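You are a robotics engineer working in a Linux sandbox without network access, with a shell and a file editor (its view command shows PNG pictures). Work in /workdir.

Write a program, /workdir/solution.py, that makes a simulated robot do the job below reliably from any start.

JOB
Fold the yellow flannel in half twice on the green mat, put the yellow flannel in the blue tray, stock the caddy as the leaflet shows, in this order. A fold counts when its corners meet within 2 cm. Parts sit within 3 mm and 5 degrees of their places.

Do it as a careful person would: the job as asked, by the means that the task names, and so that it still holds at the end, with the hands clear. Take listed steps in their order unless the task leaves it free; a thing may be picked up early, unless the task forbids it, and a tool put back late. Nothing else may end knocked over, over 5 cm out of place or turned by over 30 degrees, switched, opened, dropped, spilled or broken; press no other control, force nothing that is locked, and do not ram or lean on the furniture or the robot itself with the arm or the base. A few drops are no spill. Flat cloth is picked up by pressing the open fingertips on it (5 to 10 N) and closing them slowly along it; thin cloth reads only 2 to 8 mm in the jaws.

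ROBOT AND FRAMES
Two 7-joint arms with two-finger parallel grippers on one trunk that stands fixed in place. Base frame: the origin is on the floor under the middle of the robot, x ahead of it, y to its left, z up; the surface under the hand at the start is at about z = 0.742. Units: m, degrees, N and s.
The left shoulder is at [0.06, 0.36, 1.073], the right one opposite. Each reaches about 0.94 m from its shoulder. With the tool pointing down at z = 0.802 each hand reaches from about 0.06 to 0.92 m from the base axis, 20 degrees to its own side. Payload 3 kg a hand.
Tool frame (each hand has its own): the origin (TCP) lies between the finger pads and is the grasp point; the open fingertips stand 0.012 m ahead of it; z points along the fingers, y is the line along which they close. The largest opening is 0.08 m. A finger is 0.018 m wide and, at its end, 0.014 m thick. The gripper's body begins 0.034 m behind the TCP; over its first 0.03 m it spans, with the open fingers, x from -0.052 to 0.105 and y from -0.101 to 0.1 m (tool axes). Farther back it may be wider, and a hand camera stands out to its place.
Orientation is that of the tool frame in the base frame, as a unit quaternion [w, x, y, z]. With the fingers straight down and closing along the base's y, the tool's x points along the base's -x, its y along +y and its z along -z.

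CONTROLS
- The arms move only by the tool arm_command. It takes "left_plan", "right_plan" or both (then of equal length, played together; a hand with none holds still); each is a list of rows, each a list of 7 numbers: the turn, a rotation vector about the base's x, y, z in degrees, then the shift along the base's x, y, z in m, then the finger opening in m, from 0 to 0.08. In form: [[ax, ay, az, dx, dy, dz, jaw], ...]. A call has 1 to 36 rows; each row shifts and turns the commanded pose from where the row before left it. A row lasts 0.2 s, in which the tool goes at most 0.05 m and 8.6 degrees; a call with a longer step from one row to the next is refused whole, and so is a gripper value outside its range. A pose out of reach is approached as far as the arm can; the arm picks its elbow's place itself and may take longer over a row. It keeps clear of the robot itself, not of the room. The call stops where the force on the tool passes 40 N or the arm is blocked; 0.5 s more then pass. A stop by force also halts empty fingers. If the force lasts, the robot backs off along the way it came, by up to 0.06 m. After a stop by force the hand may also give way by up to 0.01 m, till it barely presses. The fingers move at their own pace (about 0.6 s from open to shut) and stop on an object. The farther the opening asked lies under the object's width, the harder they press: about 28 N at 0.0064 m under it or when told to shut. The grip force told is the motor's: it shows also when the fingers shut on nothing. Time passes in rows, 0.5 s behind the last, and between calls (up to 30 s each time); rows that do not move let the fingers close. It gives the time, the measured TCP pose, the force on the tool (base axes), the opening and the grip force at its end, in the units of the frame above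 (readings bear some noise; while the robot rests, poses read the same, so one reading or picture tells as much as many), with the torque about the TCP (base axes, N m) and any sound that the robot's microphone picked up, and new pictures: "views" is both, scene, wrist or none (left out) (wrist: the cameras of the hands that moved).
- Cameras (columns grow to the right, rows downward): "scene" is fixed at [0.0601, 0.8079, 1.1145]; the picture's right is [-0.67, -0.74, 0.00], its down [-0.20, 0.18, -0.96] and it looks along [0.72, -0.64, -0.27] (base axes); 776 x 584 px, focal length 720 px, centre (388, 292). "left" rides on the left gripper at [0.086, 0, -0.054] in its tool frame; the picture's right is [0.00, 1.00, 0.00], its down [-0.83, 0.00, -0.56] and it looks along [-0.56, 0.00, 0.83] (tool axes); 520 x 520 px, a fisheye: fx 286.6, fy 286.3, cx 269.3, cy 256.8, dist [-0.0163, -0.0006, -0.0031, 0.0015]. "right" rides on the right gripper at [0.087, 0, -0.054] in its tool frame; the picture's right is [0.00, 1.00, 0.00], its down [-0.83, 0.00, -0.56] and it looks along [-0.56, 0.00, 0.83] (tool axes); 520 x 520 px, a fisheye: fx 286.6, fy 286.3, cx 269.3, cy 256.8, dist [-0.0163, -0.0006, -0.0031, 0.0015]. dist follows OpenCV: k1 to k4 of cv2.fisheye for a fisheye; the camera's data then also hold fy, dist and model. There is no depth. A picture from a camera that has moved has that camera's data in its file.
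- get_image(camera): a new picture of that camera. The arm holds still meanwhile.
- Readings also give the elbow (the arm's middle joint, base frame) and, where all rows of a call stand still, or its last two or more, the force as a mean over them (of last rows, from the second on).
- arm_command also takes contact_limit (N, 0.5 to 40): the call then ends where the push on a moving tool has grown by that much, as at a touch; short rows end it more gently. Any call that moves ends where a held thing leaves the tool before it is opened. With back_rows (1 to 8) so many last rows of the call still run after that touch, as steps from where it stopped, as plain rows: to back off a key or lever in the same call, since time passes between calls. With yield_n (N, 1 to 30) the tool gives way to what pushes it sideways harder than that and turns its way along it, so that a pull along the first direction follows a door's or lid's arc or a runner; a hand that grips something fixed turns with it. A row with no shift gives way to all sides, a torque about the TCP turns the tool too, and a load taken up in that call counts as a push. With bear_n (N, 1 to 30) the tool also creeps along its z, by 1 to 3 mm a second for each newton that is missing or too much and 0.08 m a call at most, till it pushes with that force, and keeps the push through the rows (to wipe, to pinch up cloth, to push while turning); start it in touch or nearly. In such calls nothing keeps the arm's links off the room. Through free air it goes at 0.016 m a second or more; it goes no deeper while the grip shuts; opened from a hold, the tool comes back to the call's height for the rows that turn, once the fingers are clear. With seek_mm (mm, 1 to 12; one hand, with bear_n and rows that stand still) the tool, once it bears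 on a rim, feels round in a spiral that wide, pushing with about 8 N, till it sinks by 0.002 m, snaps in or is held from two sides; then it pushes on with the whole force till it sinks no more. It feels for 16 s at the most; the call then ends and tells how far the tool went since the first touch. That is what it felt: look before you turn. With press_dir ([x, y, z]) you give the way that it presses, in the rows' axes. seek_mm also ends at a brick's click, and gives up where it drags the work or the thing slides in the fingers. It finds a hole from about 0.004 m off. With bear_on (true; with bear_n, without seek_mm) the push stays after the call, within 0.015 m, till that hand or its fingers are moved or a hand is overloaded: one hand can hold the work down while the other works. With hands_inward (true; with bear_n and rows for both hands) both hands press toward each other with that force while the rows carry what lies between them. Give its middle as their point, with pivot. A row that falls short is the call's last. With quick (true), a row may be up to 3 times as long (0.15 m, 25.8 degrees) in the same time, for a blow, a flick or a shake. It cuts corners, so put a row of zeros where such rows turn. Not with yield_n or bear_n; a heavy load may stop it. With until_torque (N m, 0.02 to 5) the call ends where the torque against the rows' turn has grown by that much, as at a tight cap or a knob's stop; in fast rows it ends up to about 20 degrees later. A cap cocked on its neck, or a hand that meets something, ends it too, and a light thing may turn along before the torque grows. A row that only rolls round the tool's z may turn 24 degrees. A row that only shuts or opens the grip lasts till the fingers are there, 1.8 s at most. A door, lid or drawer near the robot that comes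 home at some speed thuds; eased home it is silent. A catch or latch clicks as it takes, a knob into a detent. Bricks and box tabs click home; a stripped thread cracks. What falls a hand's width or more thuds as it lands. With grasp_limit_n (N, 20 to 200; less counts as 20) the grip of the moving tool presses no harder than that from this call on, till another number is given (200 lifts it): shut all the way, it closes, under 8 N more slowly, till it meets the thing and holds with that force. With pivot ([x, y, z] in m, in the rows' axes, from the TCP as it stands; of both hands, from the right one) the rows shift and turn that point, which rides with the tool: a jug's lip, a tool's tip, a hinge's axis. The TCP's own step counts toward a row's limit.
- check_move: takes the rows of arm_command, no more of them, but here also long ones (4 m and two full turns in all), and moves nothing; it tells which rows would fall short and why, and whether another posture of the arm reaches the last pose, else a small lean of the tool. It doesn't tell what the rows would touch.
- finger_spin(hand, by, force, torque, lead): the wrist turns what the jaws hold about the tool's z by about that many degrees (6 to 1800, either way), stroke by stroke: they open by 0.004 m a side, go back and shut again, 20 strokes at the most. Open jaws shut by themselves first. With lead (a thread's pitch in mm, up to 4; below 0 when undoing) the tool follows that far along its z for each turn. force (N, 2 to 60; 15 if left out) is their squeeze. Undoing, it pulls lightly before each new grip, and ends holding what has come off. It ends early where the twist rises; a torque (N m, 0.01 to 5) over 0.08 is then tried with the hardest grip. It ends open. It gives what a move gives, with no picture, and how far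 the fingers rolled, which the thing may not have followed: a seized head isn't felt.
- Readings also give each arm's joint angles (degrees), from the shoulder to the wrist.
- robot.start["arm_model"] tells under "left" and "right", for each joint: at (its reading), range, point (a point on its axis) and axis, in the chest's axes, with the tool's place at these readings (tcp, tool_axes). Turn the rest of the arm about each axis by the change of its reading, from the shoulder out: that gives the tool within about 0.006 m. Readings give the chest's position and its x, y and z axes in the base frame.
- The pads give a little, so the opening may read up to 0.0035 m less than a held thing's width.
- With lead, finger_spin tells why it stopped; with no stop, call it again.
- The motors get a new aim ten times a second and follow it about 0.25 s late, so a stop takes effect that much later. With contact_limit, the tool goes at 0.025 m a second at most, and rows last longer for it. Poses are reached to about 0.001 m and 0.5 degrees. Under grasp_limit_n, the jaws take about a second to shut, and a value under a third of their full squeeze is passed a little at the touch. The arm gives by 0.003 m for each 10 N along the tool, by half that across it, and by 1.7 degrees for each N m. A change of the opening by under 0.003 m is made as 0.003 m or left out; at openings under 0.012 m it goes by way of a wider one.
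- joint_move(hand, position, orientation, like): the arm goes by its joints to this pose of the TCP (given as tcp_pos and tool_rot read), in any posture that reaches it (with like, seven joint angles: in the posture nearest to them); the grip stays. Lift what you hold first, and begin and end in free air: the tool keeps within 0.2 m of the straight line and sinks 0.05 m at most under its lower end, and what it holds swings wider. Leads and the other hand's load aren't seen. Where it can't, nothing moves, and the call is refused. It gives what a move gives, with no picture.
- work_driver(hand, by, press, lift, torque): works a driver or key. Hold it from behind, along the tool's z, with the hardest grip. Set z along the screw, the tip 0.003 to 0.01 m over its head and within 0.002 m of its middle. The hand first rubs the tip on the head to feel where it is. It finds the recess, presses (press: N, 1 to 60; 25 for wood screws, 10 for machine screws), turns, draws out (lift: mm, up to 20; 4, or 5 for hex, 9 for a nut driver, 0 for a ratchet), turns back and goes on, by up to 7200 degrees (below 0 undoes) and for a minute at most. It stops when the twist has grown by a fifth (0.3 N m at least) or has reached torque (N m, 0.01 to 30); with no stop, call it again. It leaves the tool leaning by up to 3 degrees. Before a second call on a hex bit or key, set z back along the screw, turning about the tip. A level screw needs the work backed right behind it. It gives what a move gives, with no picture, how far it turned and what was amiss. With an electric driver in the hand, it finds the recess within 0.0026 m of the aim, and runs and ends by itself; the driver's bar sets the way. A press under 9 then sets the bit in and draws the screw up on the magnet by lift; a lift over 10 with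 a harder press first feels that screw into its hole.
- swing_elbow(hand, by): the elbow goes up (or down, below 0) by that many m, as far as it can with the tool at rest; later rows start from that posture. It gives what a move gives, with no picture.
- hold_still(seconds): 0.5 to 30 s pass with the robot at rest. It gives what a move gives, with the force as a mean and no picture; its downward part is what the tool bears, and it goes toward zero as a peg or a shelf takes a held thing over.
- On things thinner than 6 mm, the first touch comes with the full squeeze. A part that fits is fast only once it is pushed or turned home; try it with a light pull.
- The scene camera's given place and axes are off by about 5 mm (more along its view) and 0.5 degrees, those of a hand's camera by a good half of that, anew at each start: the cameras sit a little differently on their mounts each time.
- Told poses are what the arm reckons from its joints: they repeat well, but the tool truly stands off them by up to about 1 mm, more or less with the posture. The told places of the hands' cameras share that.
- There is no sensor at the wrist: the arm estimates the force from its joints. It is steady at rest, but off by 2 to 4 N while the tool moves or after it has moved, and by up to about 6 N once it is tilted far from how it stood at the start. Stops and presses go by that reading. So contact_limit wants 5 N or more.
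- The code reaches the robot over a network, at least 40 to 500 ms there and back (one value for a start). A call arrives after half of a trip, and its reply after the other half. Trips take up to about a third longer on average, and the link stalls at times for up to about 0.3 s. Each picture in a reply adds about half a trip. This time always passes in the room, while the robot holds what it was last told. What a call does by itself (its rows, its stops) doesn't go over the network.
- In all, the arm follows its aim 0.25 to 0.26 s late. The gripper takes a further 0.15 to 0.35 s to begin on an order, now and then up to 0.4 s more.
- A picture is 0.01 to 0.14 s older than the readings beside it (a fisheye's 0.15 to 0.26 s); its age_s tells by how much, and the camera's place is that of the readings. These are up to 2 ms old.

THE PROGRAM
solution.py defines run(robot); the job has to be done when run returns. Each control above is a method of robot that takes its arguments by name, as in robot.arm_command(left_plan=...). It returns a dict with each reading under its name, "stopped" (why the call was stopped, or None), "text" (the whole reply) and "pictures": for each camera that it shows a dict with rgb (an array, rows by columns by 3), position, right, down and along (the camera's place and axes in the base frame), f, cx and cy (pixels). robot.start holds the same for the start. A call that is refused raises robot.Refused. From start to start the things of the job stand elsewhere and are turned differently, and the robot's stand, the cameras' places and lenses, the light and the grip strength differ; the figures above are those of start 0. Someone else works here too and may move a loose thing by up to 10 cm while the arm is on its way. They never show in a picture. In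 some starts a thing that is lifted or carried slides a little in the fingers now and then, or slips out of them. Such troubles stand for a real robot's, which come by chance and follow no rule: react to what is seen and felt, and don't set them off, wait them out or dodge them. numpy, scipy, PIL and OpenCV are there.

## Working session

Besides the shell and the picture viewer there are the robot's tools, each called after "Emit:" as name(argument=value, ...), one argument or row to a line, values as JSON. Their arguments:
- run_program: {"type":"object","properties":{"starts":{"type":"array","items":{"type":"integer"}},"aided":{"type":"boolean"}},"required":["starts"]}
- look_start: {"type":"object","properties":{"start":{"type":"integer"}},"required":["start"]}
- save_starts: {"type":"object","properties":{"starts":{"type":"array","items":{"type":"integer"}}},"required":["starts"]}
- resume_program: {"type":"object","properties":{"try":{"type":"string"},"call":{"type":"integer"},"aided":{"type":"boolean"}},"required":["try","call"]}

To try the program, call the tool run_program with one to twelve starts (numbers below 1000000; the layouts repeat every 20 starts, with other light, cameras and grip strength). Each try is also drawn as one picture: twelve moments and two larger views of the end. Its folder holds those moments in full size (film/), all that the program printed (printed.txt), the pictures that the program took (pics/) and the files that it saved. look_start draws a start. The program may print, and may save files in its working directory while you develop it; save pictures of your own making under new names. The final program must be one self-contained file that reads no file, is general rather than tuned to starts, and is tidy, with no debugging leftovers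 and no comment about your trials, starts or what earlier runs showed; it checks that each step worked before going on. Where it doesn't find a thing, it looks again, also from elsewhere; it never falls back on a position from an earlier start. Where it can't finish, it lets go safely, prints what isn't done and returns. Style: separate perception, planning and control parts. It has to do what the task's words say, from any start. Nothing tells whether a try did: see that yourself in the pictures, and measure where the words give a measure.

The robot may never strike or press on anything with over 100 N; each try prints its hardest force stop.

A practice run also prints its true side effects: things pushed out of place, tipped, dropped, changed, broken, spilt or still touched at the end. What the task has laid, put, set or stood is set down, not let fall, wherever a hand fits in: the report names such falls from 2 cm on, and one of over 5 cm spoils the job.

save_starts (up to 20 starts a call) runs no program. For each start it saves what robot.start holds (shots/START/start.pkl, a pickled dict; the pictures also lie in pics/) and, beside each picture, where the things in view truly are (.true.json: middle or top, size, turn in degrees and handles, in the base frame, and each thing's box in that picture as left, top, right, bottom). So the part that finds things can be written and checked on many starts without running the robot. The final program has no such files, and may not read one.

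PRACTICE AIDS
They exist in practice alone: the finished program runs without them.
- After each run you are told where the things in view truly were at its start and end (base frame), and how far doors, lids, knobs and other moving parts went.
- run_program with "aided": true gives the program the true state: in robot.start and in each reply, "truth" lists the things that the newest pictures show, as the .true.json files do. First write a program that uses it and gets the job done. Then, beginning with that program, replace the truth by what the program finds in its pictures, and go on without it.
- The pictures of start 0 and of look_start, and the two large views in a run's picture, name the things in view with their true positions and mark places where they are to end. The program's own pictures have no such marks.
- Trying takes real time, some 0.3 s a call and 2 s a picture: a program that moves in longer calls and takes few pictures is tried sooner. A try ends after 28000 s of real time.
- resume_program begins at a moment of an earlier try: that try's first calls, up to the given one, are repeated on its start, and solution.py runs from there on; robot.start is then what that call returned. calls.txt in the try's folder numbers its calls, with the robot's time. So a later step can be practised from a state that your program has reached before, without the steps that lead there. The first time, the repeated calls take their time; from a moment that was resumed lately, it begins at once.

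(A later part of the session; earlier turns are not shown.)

View /workdir/v/a.png

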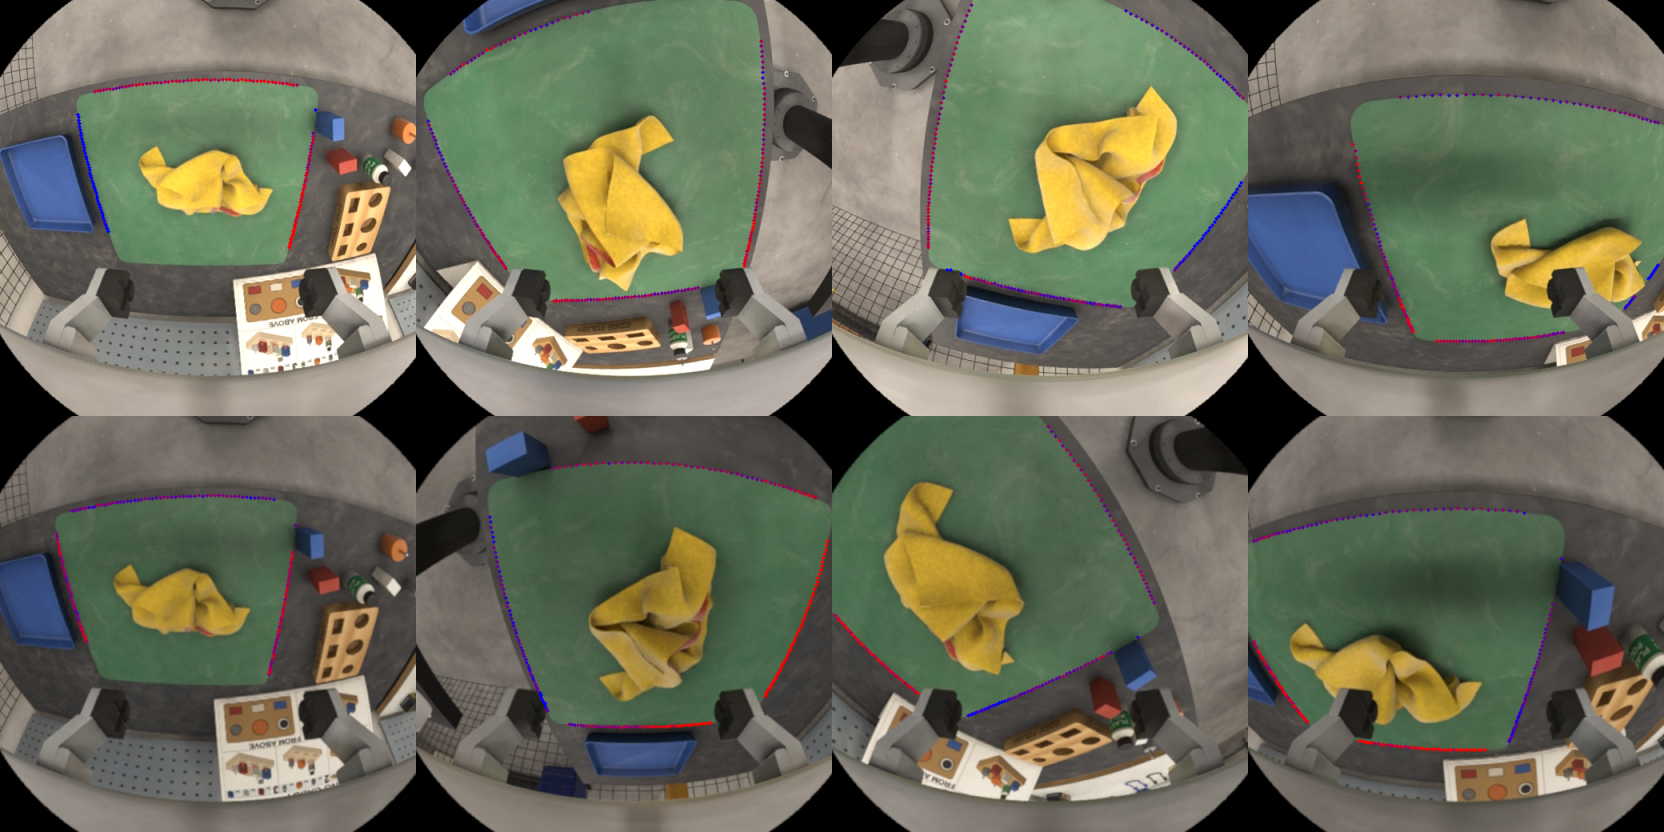

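```bash
cd /workdir; ls; wc -l src/*.py; cat src/a_base.py src/d_ctl.py
```

```text
__pycache__
cam.py
dev.py
harness.py
kin.py
lg.sh
mock.py
mont.py
pics
runs
shots
show.py
sm.py
solution.py
src
start0
t_cal.py
t_cal2.py
t_cal3.py
t_mock.py
tops.py
two.sh
v
view.py
zoom.py
zv.py
  121 src/a_base.py
  369 src/b_see.py
   80 src/d_ctl.py
  379 src/e_cloth.py
   35 src/z_run.py
  984 total
"""Fold the flannel twice on the mat, lay it in the tray, then stock the polishing caddy.

The file has four parts: geometry, perception, planning and control; run() is at the end.
Lengths are in metres, angles in degrees, all places in the robot's base frame.
"""
import copy
import itertools
from dataclasses import dataclass, field, replace

import cv2
import numpy as np
from scipy import ndimage, optimize
from scipy.spatial.transform import Rotation

# ======================================================================================
# Geometry
# ======================================================================================

HANDS = ("left", "right")
SHOULDER = {"left": np.array([0.06, 0.36, 1.073]), "right": np.array([0.06, -0.36, 1.073])}
WRIST_BEHIND, WRIST_ASIDE = 0.207, 0.088    # the wrist's centre as seen from the TCP
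EASY_STRETCH, FULL_STRETCH = 0.700, 0.713   # shoulder to wrist: with room to spare, and at most
TIP_AHEAD, FINGER_HALF_WIDTH, JAW_MAX = 0.012, 0.009, 0.08
FINGERS_DOWN = Rotation.from_matrix(np.diag([-1.0, 1.0, -1.0]))
MAT_Z, BENCH_Z = 0.742, 0.740
UP = np.array([0.0, 0.0, 1.0])


class Trouble(Exception):
    """A step did not work out; the message says how."""


def unit(v):
    v = np.asarray(v, float)
    return v / max(np.linalg.norm(v), 1e-12)


def heading(angle):
    return np.array([np.cos(np.radians(angle)), np.sin(np.radians(angle))])


def angle_of(v):
    return float(np.degrees(np.arctan2(v[1], v[0])))


def wrap(angle, period=360.0):
    return (angle + period / 2) % period - period / 2


def left_of(v):
    return np.array([-v[1], v[0]])


def at(xy, z):
    return np.array([xy[0], xy[1], z], float)


def turn2d(angle):
    return np.column_stack([heading(angle), left_of(heading(angle))])


@dataclass(frozen=True, eq=False)
class Pose:
    """A hand's pose: turned by yaw about the vertical, then leant so that the fingers point
    along the level vector lean, by as many degrees as it is long. At yaw 0 the fingers close
    along y and the camera is on the robot's side. Yaw is not wrapped: it follows the wrist."""
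    pos: np.ndarray
    yaw: float = 0.0
    lean: np.ndarray = field(default_factory=lambda: np.zeros(2))

    @property
    def rotation(self):
        leaning = Rotation.from_rotvec([self.lean[1], -self.lean[0], 0], degrees=True)
        return leaning * Rotation.from_euler("z", self.yaw, degrees=True) * FINGERS_DOWN

    @property
    def axes(self):
        return self.rotation.as_matrix()

    @staticmethod
    def from_rotation(pos, rotation, near_yaw):
        fingers = rotation.as_matrix()[:, 2]
        lean = unit(fingers[:2]) * np.degrees(np.arccos(np.clip(-fingers[2], -1, 1)))
        rest = rotation.as_matrix().T @ Pose(pos, 0.0, lean).axes
        yaw = np.degrees(np.arctan2(rest[1, 0], rest[0, 0]))
        return Pose(np.asarray(pos, float), near_yaw + wrap(yaw - near_yaw), lean)

    def shifted(self, by):
        return replace(self, pos=self.pos + by)

    def raised(self, by):
        return self.shifted(by * UP)

    def blend(self, other, share):
        return Pose(self.pos + share * (other.pos - self.pos), self.yaw + share * (other.yaw - self.yaw),
                    self.lean + share * (other.lean - self.lean))


def bearing(hand, pos):
    """The direction from the hand's shoulder to a place."""
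    return angle_of(np.asarray(pos)[:2] - SHOULDER[hand][:2])


def stretch(hand, pose):
    """How far from the shoulder the wrist must be for this pose."""
    fingers = pose.axes[:, 2]
    span = pose.pos - WRIST_BEHIND * fingers - SHOULDER[hand]
    along = span @ fingers
    return np.hypot(np.linalg.norm(span - along * fingers) - WRIST_ASIDE, along)


def reaching(hand, pos, yaw=0.0, most=60):
    """The pose at pos that leans away from the shoulder just as far as the arm's reach asks."""
    away = heading(bearing(hand, pos))
    for tilt in range(0, most + 1, 2):
        pose = Pose(np.asarray(pos, float), yaw, tilt * away)
        if stretch(hand, pose) < EASY_STRETCH:
            break
    return pose


# ======================================================================================
# Control: moving the hands
# ======================================================================================

class Arms:
    """Straight moves of one or both hands, their grips and their cameras."""

    ROWS, MOST_TURN = 36, 8.0

    def __init__(self, robot):
        self.robot = robot
        self.reading = robot.start
        self.jaw = {hand: 0.0 if self.reading[hand + "_gripper_force"] > 8 else JAW_MAX for hand in HANDS}
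        self.mounts = {hand: np.zeros(6) for hand in HANDS}

    def pose(self, hand):
        pos = np.array(self.reading[hand + "_tcp_pos"], float)
        w, x, y, z = self.reading[hand + "_tool_rot"]
        roll = self.reading[hand + "_joint angles"][6] * (1 if hand == "left" else -1)
        return Pose.from_rotation(pos, Rotation.from_quat([x, y, z, w]), bearing(hand, pos) + roll)

    def width(self, hand):
        return float(self.reading[hand + "_gripper_width"])

    def force(self, hand):
        return np.array(self.reading.get(hand + "_mean force", self.reading[hand + "_ft_force"]), float)

    def torque(self, hand):
        return np.array(self.reading[hand + "_torque"], float)

    def look(self, camera):
        """A picture taken once the arm has settled."""
        self.wait(0.5)
        view = View(self.robot.get_image(camera=camera)["pictures"][camera])
        return view.remounted(self.mounts.get(camera, np.zeros(6)))

    def wait(self, seconds):
        self.reading = self.robot.hold_still(seconds=seconds)

    def play(self, rows, **options):
        """Send rows (hand -> list); returns why the call was stopped, or None."""
        plans = {hand + "_plan": [[float(v) for v in row] for row in plan] for hand, plan in rows.items()}
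        self.reading = self.robot.arm_command(**plans, **options)
        self.jaw.update({hand: float(plan[-1][6]) for hand, plan in rows.items()})
        return self.reading["stopped"]

    def rows_along(self, paths, speed):
        """Rows that take the hands through their waypoints in step, at this speed in m/s."""
        now = {hand: self.pose(hand) for hand in paths}
        rows = {hand: [] for hand in paths}
        for goals in zip(*paths.values()):
            legs = {hand: (now[hand], goal) for hand, goal in zip(paths, goals)}
            count = max(max(np.linalg.norm(b.pos - a.pos) / (0.2 * speed),
                            np.hypot(b.yaw - a.yaw, 1.2 * np.linalg.norm(b.lean - a.lean)) / self.MOST_TURN)
                        for a, b in legs.values())
            count = max(1, int(np.ceil(count)))
            for hand, (a, b) in legs.items():
                poses = [a.blend(b, k / count) for k in range(count + 1)]
                rows[hand] += [[*(q.rotation * p.rotation.inv()).as_rotvec(degrees=True), *(q.pos - p.pos), self.jaw[hand]]
                               for p, q in zip(poses, poses[1:])]
                now[hand] = b
        return rows

    def move(self, speed=0.22, **paths):
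        """Move hands (left=, right=: a pose or a list of as many) and make sure that they arrive."""
        paths = {hand: path if isinstance(path, list) else [path] for hand, path in paths.items()}
        rows = self.rows_along(paths, speed)
        for first in range(0, len(next(iter(rows.values()))), self.ROWS):
            stopped = self.play({hand: plan[first:first + self.ROWS] for hand, plan in rows.items()})
            if stopped:
                raise Trouble(stopped)
        for hand, path in paths.items():
            if np.linalg.norm(self.pose(hand).pos - path[-1].pos) > 0.012:
                raise Trouble(f"the {hand} hand fell short of {np.round(path[-1].pos, 3)}")

    def grip(self, **jaws):
        """Open or shut hands (left=, right=: the opening) where they are."""
        self.play({hand: [[0] * 6 + [jaw]] for hand, jaw in jaws.items()})
```

```bash
cd /workdir; cat src/b_see.py
```

```text
# ======================================================================================
# Perception: cameras and colours
# ======================================================================================

class View:
    """A picture with its camera, white-balanced and held as brightness and two log colour ratios."""

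    def __init__(self, picture):
        self.rgb = np.asarray(picture["rgb"])
        self.position = np.array(picture["position"], float)
        told = np.array([picture["right"], picture["down"], picture["along"]], float)
        self.axes = Rotation.from_matrix(told).as_matrix()
        self.focal = np.array([picture["f"], picture.get("fy", picture["f"])], float)
        self.centre = np.array([picture["cx"], picture["cy"]], float)
        self.dist = np.array(picture["dist"], float) if "dist" in picture else None
        self.image = self._balanced(self.rgb)

    @staticmethod
    def _balanced(rgb):
        image = rgb.astype(np.float32) + 2
        light, red, blue = colour_ratios(cv2.blur(image, (5, 5))[40:330:4, 60:-60:4])
        grey = (np.abs(red) < 0.16) & (np.abs(blue + 0.03) < 0.2) & (light > 25) & (light < 130)
        if grey.sum() > 150:
            image *= np.exp([-np.median(red[grey]), 0, -np.median(blue[grey])]).astype(np.float32)
        return image

    def remounted(self, mount):
        """The same view from a camera that sits off its told place: a turn and a shift in its own axes."""
        view = copy.copy(self)
        view.position = self.position + mount[3:] @ self.axes
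        view.axes = Rotation.from_rotvec(mount[:3], degrees=True).as_matrix().T @ self.axes
        return view

    def sample(self, points):
        """The colours at points in space."""
        pixels = self.project(points)
        return np.stack([ndimage.map_coordinates(self.image[..., k], [pixels[..., 1], pixels[..., 0]], order=1,
                                                 mode="nearest") for k in range(3)], -1)

    def project(self, points):
        local = (np.asarray(points, float) - self.position) @ self.axes.T
        if self.dist is None:
            return self.centre + self.focal * local[..., :2] / np.maximum(local[..., 2:], 1e-6)
        radius = np.maximum(np.hypot(local[..., 0], local[..., 1]), 1e-9)
        return self.centre + self.focal * local[..., :2] * (self._bent(np.arctan2(radius, local[..., 2])) / radius)[..., None]

    def _bent(self, theta):
        t2, k = theta * theta, self.dist
        return theta * (1 + t2 * (k[0] + t2 * (k[1] + t2 * (k[2] + t2 * k[3]))))

    def rays(self, pixels):
        flat = (np.asarray(pixels, float) - self.centre) / self.focal
        if self.dist is None:
            local = np.concatenate([flat, np.ones_like(flat[..., :1])], -1)
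            return local / np.linalg.norm(local, axis=-1, keepdims=True) @ self.axes
        bent = np.maximum(np.linalg.norm(flat, axis=-1, keepdims=True), 1e-9)
        theta = bent
        for _ in range(4):
            theta = theta * bent / self._bent(theta)
        return np.concatenate([flat / bent * np.sin(theta), np.cos(theta)], -1) @ self.axes

    def on_plane(self, pixels, z):
        rays = self.rays(pixels)
        return self.position + rays * (z - self.position[2]) / np.minimum(rays[..., 2:], -1e-6)

    def shows(self, pixels):
        """Whether pixels lie in the lens's circle and clear of the hand's own body."""
        u, v = pixels[..., 0], pixels[..., 1]
        inside = (u > 1) & (v > 1) & (u < self.rgb.shape[1] - 2) & (v < self.rgb.shape[0] - 2)
        if self.dist is None:
            return inside
        du, dv = u - self.centre[0], v - self.centre[1]
        return inside & (np.hypot(du, dv) < 290) & (dv < 175 - 0.0009 * du ** 2)


def colour_ratios(image):
    """Brightness, log(red / green) and log(blue / green)."""
    return image.mean(-1), np.log(image[..., 0] / image[..., 1]), np.log(image[..., 2] / image[..., 1])


COLOURS = {
    "yellow": lambda light, red, blue: (red > -0.08) & (red < 0.42) & (blue < -0.32 - 1.3 * np.maximum(red, 0)),
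    "warm": lambda light, red, blue: (red > -0.05) & (blue < -0.2 + 0.5 * np.maximum(red, 0)),
    "wood": lambda light, red, blue: (red > 0.1) & (red < 0.5) & (blue < -1.4 * red) & (blue > -0.25 - 1.6 * red),
    "orange": lambda light, red, blue: (red > 0.4) & (blue < -0.7 * red) & (blue > -1.6 * red),
    "red": lambda light, red, blue: (red > 0.45) & (blue > -0.55 * red),
    "blue": lambda light, red, blue: (red < -0.15) & (blue > 0.25),
    "green": lambda light, red, blue: (red < -0.17) & (blue < -0.08),
}


class Plan:
    """A view redrawn as seen from straight above, true to scale at the height z."""

    def __init__(self, view, low, high, z, step=0.001):
        self.low, self.step = np.asarray(low, float), step
        shape = np.round((np.asarray(high) - self.low) / step).astype(int)
        grid = self.low + step * np.moveaxis(np.indices(shape), 0, -1)
        pixels = view.project(np.dstack([grid, np.full(shape, z)])).astype(np.float32)
        self.seen = view.shows(pixels)
        self.image = cv2.remap(view.image, pixels[..., 0], pixels[..., 1], cv2.INTER_LINEAR,
                               borderMode=cv2.BORDER_REPLICATE)
        self.ratios = colour_ratios(cv2.GaussianBlur(self.image, (0, 0), 0.0008 / step))

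    def colour(self, name):
        return COLOURS[name](*self.ratios) & self.seen & (self.ratios[0] > 12)

    def places(self, cells):
        return self.low + self.step * np.asarray(cells, float)

    def sample(self, grid, places):
        cells = (np.asarray(places) - self.low) / self.step
        return ndimage.map_coordinates(grid.astype(np.float32), np.moveaxis(cells, -1, 0), order=1, cval=0.0)

    def outline(self, mask):
        """The anticlockwise outline of a mask's largest patch, in even steps."""
        contours, _ = cv2.findContours(mask.astype(np.uint8), cv2.RETR_EXTERNAL, cv2.CHAIN_APPROX_NONE)
        points = self.places(max(contours, key=cv2.contourArea)[:, 0, ::-1])
        if cv2.contourArea(points.astype(np.float32), oriented=True) < 0:
            points = points[::-1]
        points = ndimage.gaussian_filter1d(points, 1.0, axis=0, mode="wrap")
        walked = np.concatenate([[0], np.cumsum(np.linalg.norm(np.diff(points, axis=0), axis=1))])
        even = np.arange(0, walked[-1], 0.001)
        return np.column_stack([np.interp(even, walked, points[:, k]) for k in (0, 1)])


def softened(errors):
    """Residuals whose squares grow only linearly beyond 1, so that outliers count little."""
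    return np.sign(errors) * np.sqrt(2 * (np.sqrt(1 + errors ** 2) - 1))


def largest(mask):
    labels, count = ndimage.label(mask)
    if count == 0:
        return mask
    return labels == 1 + np.argmax(np.bincount(labels.ravel())[1:])


def disc(radius):
    return cv2.getStructuringElement(cv2.MORPH_ELLIPSE, (2 * radius + 1, 2 * radius + 1))


def opened(mask, radius):
    return cv2.morphologyEx(mask.astype(np.uint8), cv2.MORPH_OPEN, disc(radius)) > 0


def closed(mask, radius):
    return cv2.morphologyEx(mask.astype(np.uint8), cv2.MORPH_CLOSE, disc(radius)) > 0


def grown(mask, radius):
    return cv2.dilate(mask.astype(np.uint8), disc(radius)) > 0


@dataclass(frozen=True, eq=False)
class Rectangle:
    middle: np.ndarray
    size: np.ndarray        # along the axis at yaw, and across it
    yaw: float

    @staticmethod
    def around(points):
        """The smallest rectangle round some points, with its yaw within 45 degrees of x."""
        middle, size, yaw = cv2.minAreaRect((np.asarray(points) * 1000).astype(np.float32))
        swapped = round((yaw - wrap(yaw, 90)) / 90) % 2
        return Rectangle(np.array(middle) / 1000, np.array(size[::-1] if swapped else size) / 1000, wrap(yaw, 90))

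    def place(self, along, across):
        return self.middle + turn2d(self.yaw) @ [along, across]

    def local(self, places):
        return (np.asarray(places) - self.middle) @ turn2d(self.yaw)

    def outside_by(self, places):
        """How far places lie outside the rectangle; below 0 inside."""
        return (np.abs(self.local(places)) - self.size / 2).max(-1)

    @property
    def corners(self):
        return np.array([self.place(*(self.size / 2 * s)) for s in ((-1, -1), (1, -1), (1, 1), (-1, 1))])


def find_mat(view):
    """The green mat's rectangle, or None unless the view shows all of it."""
    plan = Plan(view, (0.35, -0.75), (1.2, 0.65), MAT_Z, 0.002)
    patch = largest(opened(plan.colour("green"), 5))
    if patch.sum() * plan.step ** 2 < 0.06:
        return None
    mat = Rectangle.around(plan.places(np.argwhere(patch)))
    return mat if np.all(mat.size > 0.36) and np.all(mat.size < 0.48) else None


MAT_SIZE = np.array([0.41, 0.42])
MOUNT_SPREAD = np.array([0.25, 0.25, 0.25, 0.0022, 0.0022, 0.004])      # how far off a hand's camera may sit
POSE_SPREAD = np.array([0.07, 0.07, 0.07, 0.0006, 0.0006, 0.0006])      # and the hand from its told pose
TRAY_SIDE, TRAY_TOP = 0.225, BENCH_Z + 0.03
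SIDES = np.array([[1.0, 0.0], [0.0, 1.0], [-1.0, 0.0], [0.0, -1.0]])    # a rectangle's outward normals


def find_tray(view):
    """The blue tray's rim, or None unless the view shows about all of it."""
    plan = Plan(view, (0.35, -0.95), (1.2, 0.4), TRAY_TOP, 0.002)
    patch = largest(closed(opened(plan.colour("blue"), 2), 5))
    if patch.sum() * plan.step ** 2 < 0.008:
        return None
    tray = Rectangle.around(plan.places(np.argwhere(patch)))
    return tray if np.all(np.abs(tray.size - TRAY_SIDE) < 0.05) else None


def mat_edges(view, mat):
    """For each side of the mat that shows: its normal, the pixels on it, and its height."""
    found, across = [], np.linspace(-0.012, 0.012, 49)
    for normal in SIDES:
        along = np.arange(-0.17, 0.17, 0.006)
        edge = normal * mat.size / 2 + along[:, None] * left_of(normal)
        z = BENCH_Z if mat.local(view.position[:2]) @ normal > mat.size @ np.abs(normal) / 2 else MAT_Z
        flat = mat.middle + (edge[:, None] + across[:, None] * normal) @ turn2d(mat.yaw).T
        points = np.dstack([flat, np.full(flat.shape[:2], z)])
        colours = view.sample(points)
        green = colours[..., 1] - colours[..., 0]
        inner, outer = green[:, :10].mean(1, keepdims=True), green[:, -10:].mean(1, keepdims=True)
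        share = (green - outer) / np.maximum(inner - outer, 1)
        crossing = across[10] + (share[:, 10:-10].sum(1) - 0.5) * (across[1] - across[0])
        light, red, blue = colour_ratios(colours[:, -10:].mean(1))
        good = (view.shows(view.project(points)).all(1) & COLOURS["green"](*colour_ratios(colours[:, :10].mean(1)))
                & (np.abs(red) < 0.14) & (np.abs(blue) < 0.2) & (share[:, :10].std(1) < 0.1) & (share[:, -10:].std(1) < 0.1)
                & (np.abs(share - 0.5).max(1) < 0.8) & (np.linalg.norm(points[:, 24] - view.position, axis=1) < 0.55))
        if good.sum() >= 8:
            on_edge = points[:, 24] + crossing[:, None] * at(turn2d(mat.yaw) @ normal, 0)
            found.append((normal, view.project(on_edge[good]), z))
    return found


def calibrate(views, mat):
    """How each hand's camera sits on its mount, and where the mat truly lies, from views (hand -> list) of it."""
    shots = [(hand, view) for hand in views for view in views[hand]]

    def unpack(values):
        offsets = values[3:].reshape(-1, 6)
        mounts = dict(zip(views, offsets[:len(views)] * MOUNT_SPREAD))
        fitted = [view.remounted(mounts[hand] + own * POSE_SPREAD) for (hand, view), own in zip(shots, offsets[len(views):])]
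        return mounts, fitted, Rectangle(mat.middle + values[:2] / 1000, MAT_SIZE, mat.yaw + values[2] / 10)

    def misfit(values):
        _, fitted, guess = unpack(values)
        errors = [values[3:]]
        for view, edges in zip(fitted, measured):
            for normal, pixels, z in edges:
                places = view.on_plane(pixels, z)
                off = guess.local(places[:, :2]) @ normal - guess.size @ np.abs(normal) / 2
                errors.append(softened(off / (0.0025 * np.linalg.norm(places - view.position, axis=1))))
        return np.concatenate(errors)

    values = np.zeros(3 + 6 * (len(views) + len(shots)))
    for _ in range(3):
        _, fitted, guess = unpack(values)
        measured = [mat_edges(view, guess) for view in fitted]
        values = optimize.least_squares(misfit, values, method="lm", max_nfev=5 * len(values)).x
    mounts, _, mat = unpack(values)
    return mounts, mat


# ======================================================================================
# Perception: the flannel
# ======================================================================================

FLANNEL_SIDE = 0.31
FLANNEL_Z = MAT_Z + 0.002


@dataclass(frozen=True, eq=False)
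class Corner:
    """A corner of an outline, with the directions of its two edges and how far they run straight."""
    tip: np.ndarray
    ahead: np.ndarray       # anticlockwise along the outline
    back: np.ndarray
    run_ahead: float
    run_back: float

    @property
    def angle(self):
        return float(np.degrees(np.arccos(np.clip(self.ahead @ self.back, -1, 1))))

    @property
    def inward(self):
        return unit(self.ahead + self.back)

    @property
    def square(self):
        return abs(self.angle - 90) < 14 and min(self.run_ahead, self.run_back) > 0.035


class Flannel:
    """The flannel's silhouette on the bench, as one view shows it."""

    def __init__(self, view, middle, z=FLANNEL_Z):
        self.view = view
        self.plan = plan = Plan(view, middle - (0.32, 0.36), middle + (0.32, 0.36), z)
        core = largest(closed(opened(plan.colour("yellow"), 2), 9))
        self.mask = ndimage.binary_fill_holes(largest(opened(plan.colour("warm") & grown(core, 6), 1)))
        self.area = self.mask.sum() * plan.step ** 2
        if self.area < 0.001:
            raise Trouble("the flannel is not in view")
        self.outline = plan.outline(self.mask)
        self.middle = plan.places(np.argwhere(self.mask).mean(0))
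        self.depth = (ndimage.distance_transform_edt(self.mask) - ndimage.distance_transform_edt(~self.mask)) * plan.step

    def inside_by(self, places):
        return self.plan.sample(self.depth + 1, places) - 1

    def farthest(self, direction):
        return self.outline[np.argmax(self.outline @ direction)]

    def corners(self):
        """The outline's sharp convex corners."""
        line, reach = self.outline, 18
        ahead, back = np.roll(line, -reach, 0) - line, np.roll(line, reach, 0) - line
        inner = np.degrees(np.arctan2(ahead[:, 0] * back[:, 1] - ahead[:, 1] * back[:, 0], (ahead * back).sum(1))) % 360
        peaks = np.flatnonzero((inner == ndimage.minimum_filter1d(inner, 2 * reach + 1, mode="wrap")) & (inner < 135))
        return [self._corner_at(index) for index in peaks]

    def _corner_at(self, index):
        edges = []
        for way in (1, -1):
            points = self.outline[(index + way * np.arange(4, 300)) % len(self.outline)]
            start = points[:28].mean(0)
            direction = unit(points[18:28].mean(0) - points[:10].mean(0))
            off = np.abs((points - start) @ left_of(direction)) > 0.002 + 0.1 * np.abs((points - start) @ direction)
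            edges.append((start, direction, 0.004 + 0.001 * (np.argmax(off) if off.any() else len(off))))
        (p, u, run_u), (q, v, run_v) = edges
        tip = self.outline[index]
        if abs(u @ left_of(v)) > 0.5:
            meeting = p + u * ((q - p) @ left_of(v)) / (u @ left_of(v))
            tip = meeting if np.linalg.norm(meeting - tip) < 0.006 else tip
        return Corner(tip, u, v, run_u, run_v)

    def outer_corner(self, direction):
        """The square corner that stands out farthest in this direction, or None."""
        direction = unit(direction)
        found = [c for c in self.corners() if c.square and c.inward @ direction < -0.5
                 and (self.farthest(direction) - c.tip) @ direction < 0.025]
        return max(found, key=lambda c: c.tip @ direction, default=None)

    def reach(self, start, direction, half_width=0.008):
        """How far the silhouette extends from start in a direction, within a narrow band."""
        offsets = self.outline - start
        band = np.abs(offsets @ left_of(direction)) < half_width
        return float((offsets[band] @ direction).max()) if band.any() else 0.0

    def spread_sheet(self):
        """The flannel's square if it lies open from its near edge to well past its middle, else None."""
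        left, right = self.outer_corner([-1, 1]), self.outer_corner([-1, -1])
        if left is None or right is None:
            return None
        side, across = np.linalg.norm(left.tip - right.tip), unit(left.tip - right.tip)
        sheet = Rectangle((left.tip + right.tip) / 2 - FLANNEL_SIDE / 2 * left_of(across), np.array([FLANNEL_SIDE, side]),
                          angle_of(across) - 90)
        depths, asides = np.arange(0.0, 0.225, 0.01) - FLANNEL_SIDE / 2, np.linspace(-side / 2, side / 2, 25)
        rim = ([sheet.place(depth, way * side / 2) for depth in depths for way in (-1, 1)]
               + [sheet.place(depths[0], aside) for aside in asides])
        gaps = self.inside_by(np.array(rim))
        note("sheet", side, sheet.yaw, gaps.min(), gaps.max(), left.tip, right.tip)
        if abs(side - FLANNEL_SIDE - 0.002) < 0.012 and abs(sheet.yaw) < 15 and gaps.min() > -0.011 and gaps.max() < 0.008:
            return sheet
        return None

    def box(self):
        return Rectangle.around(self.outline)
```

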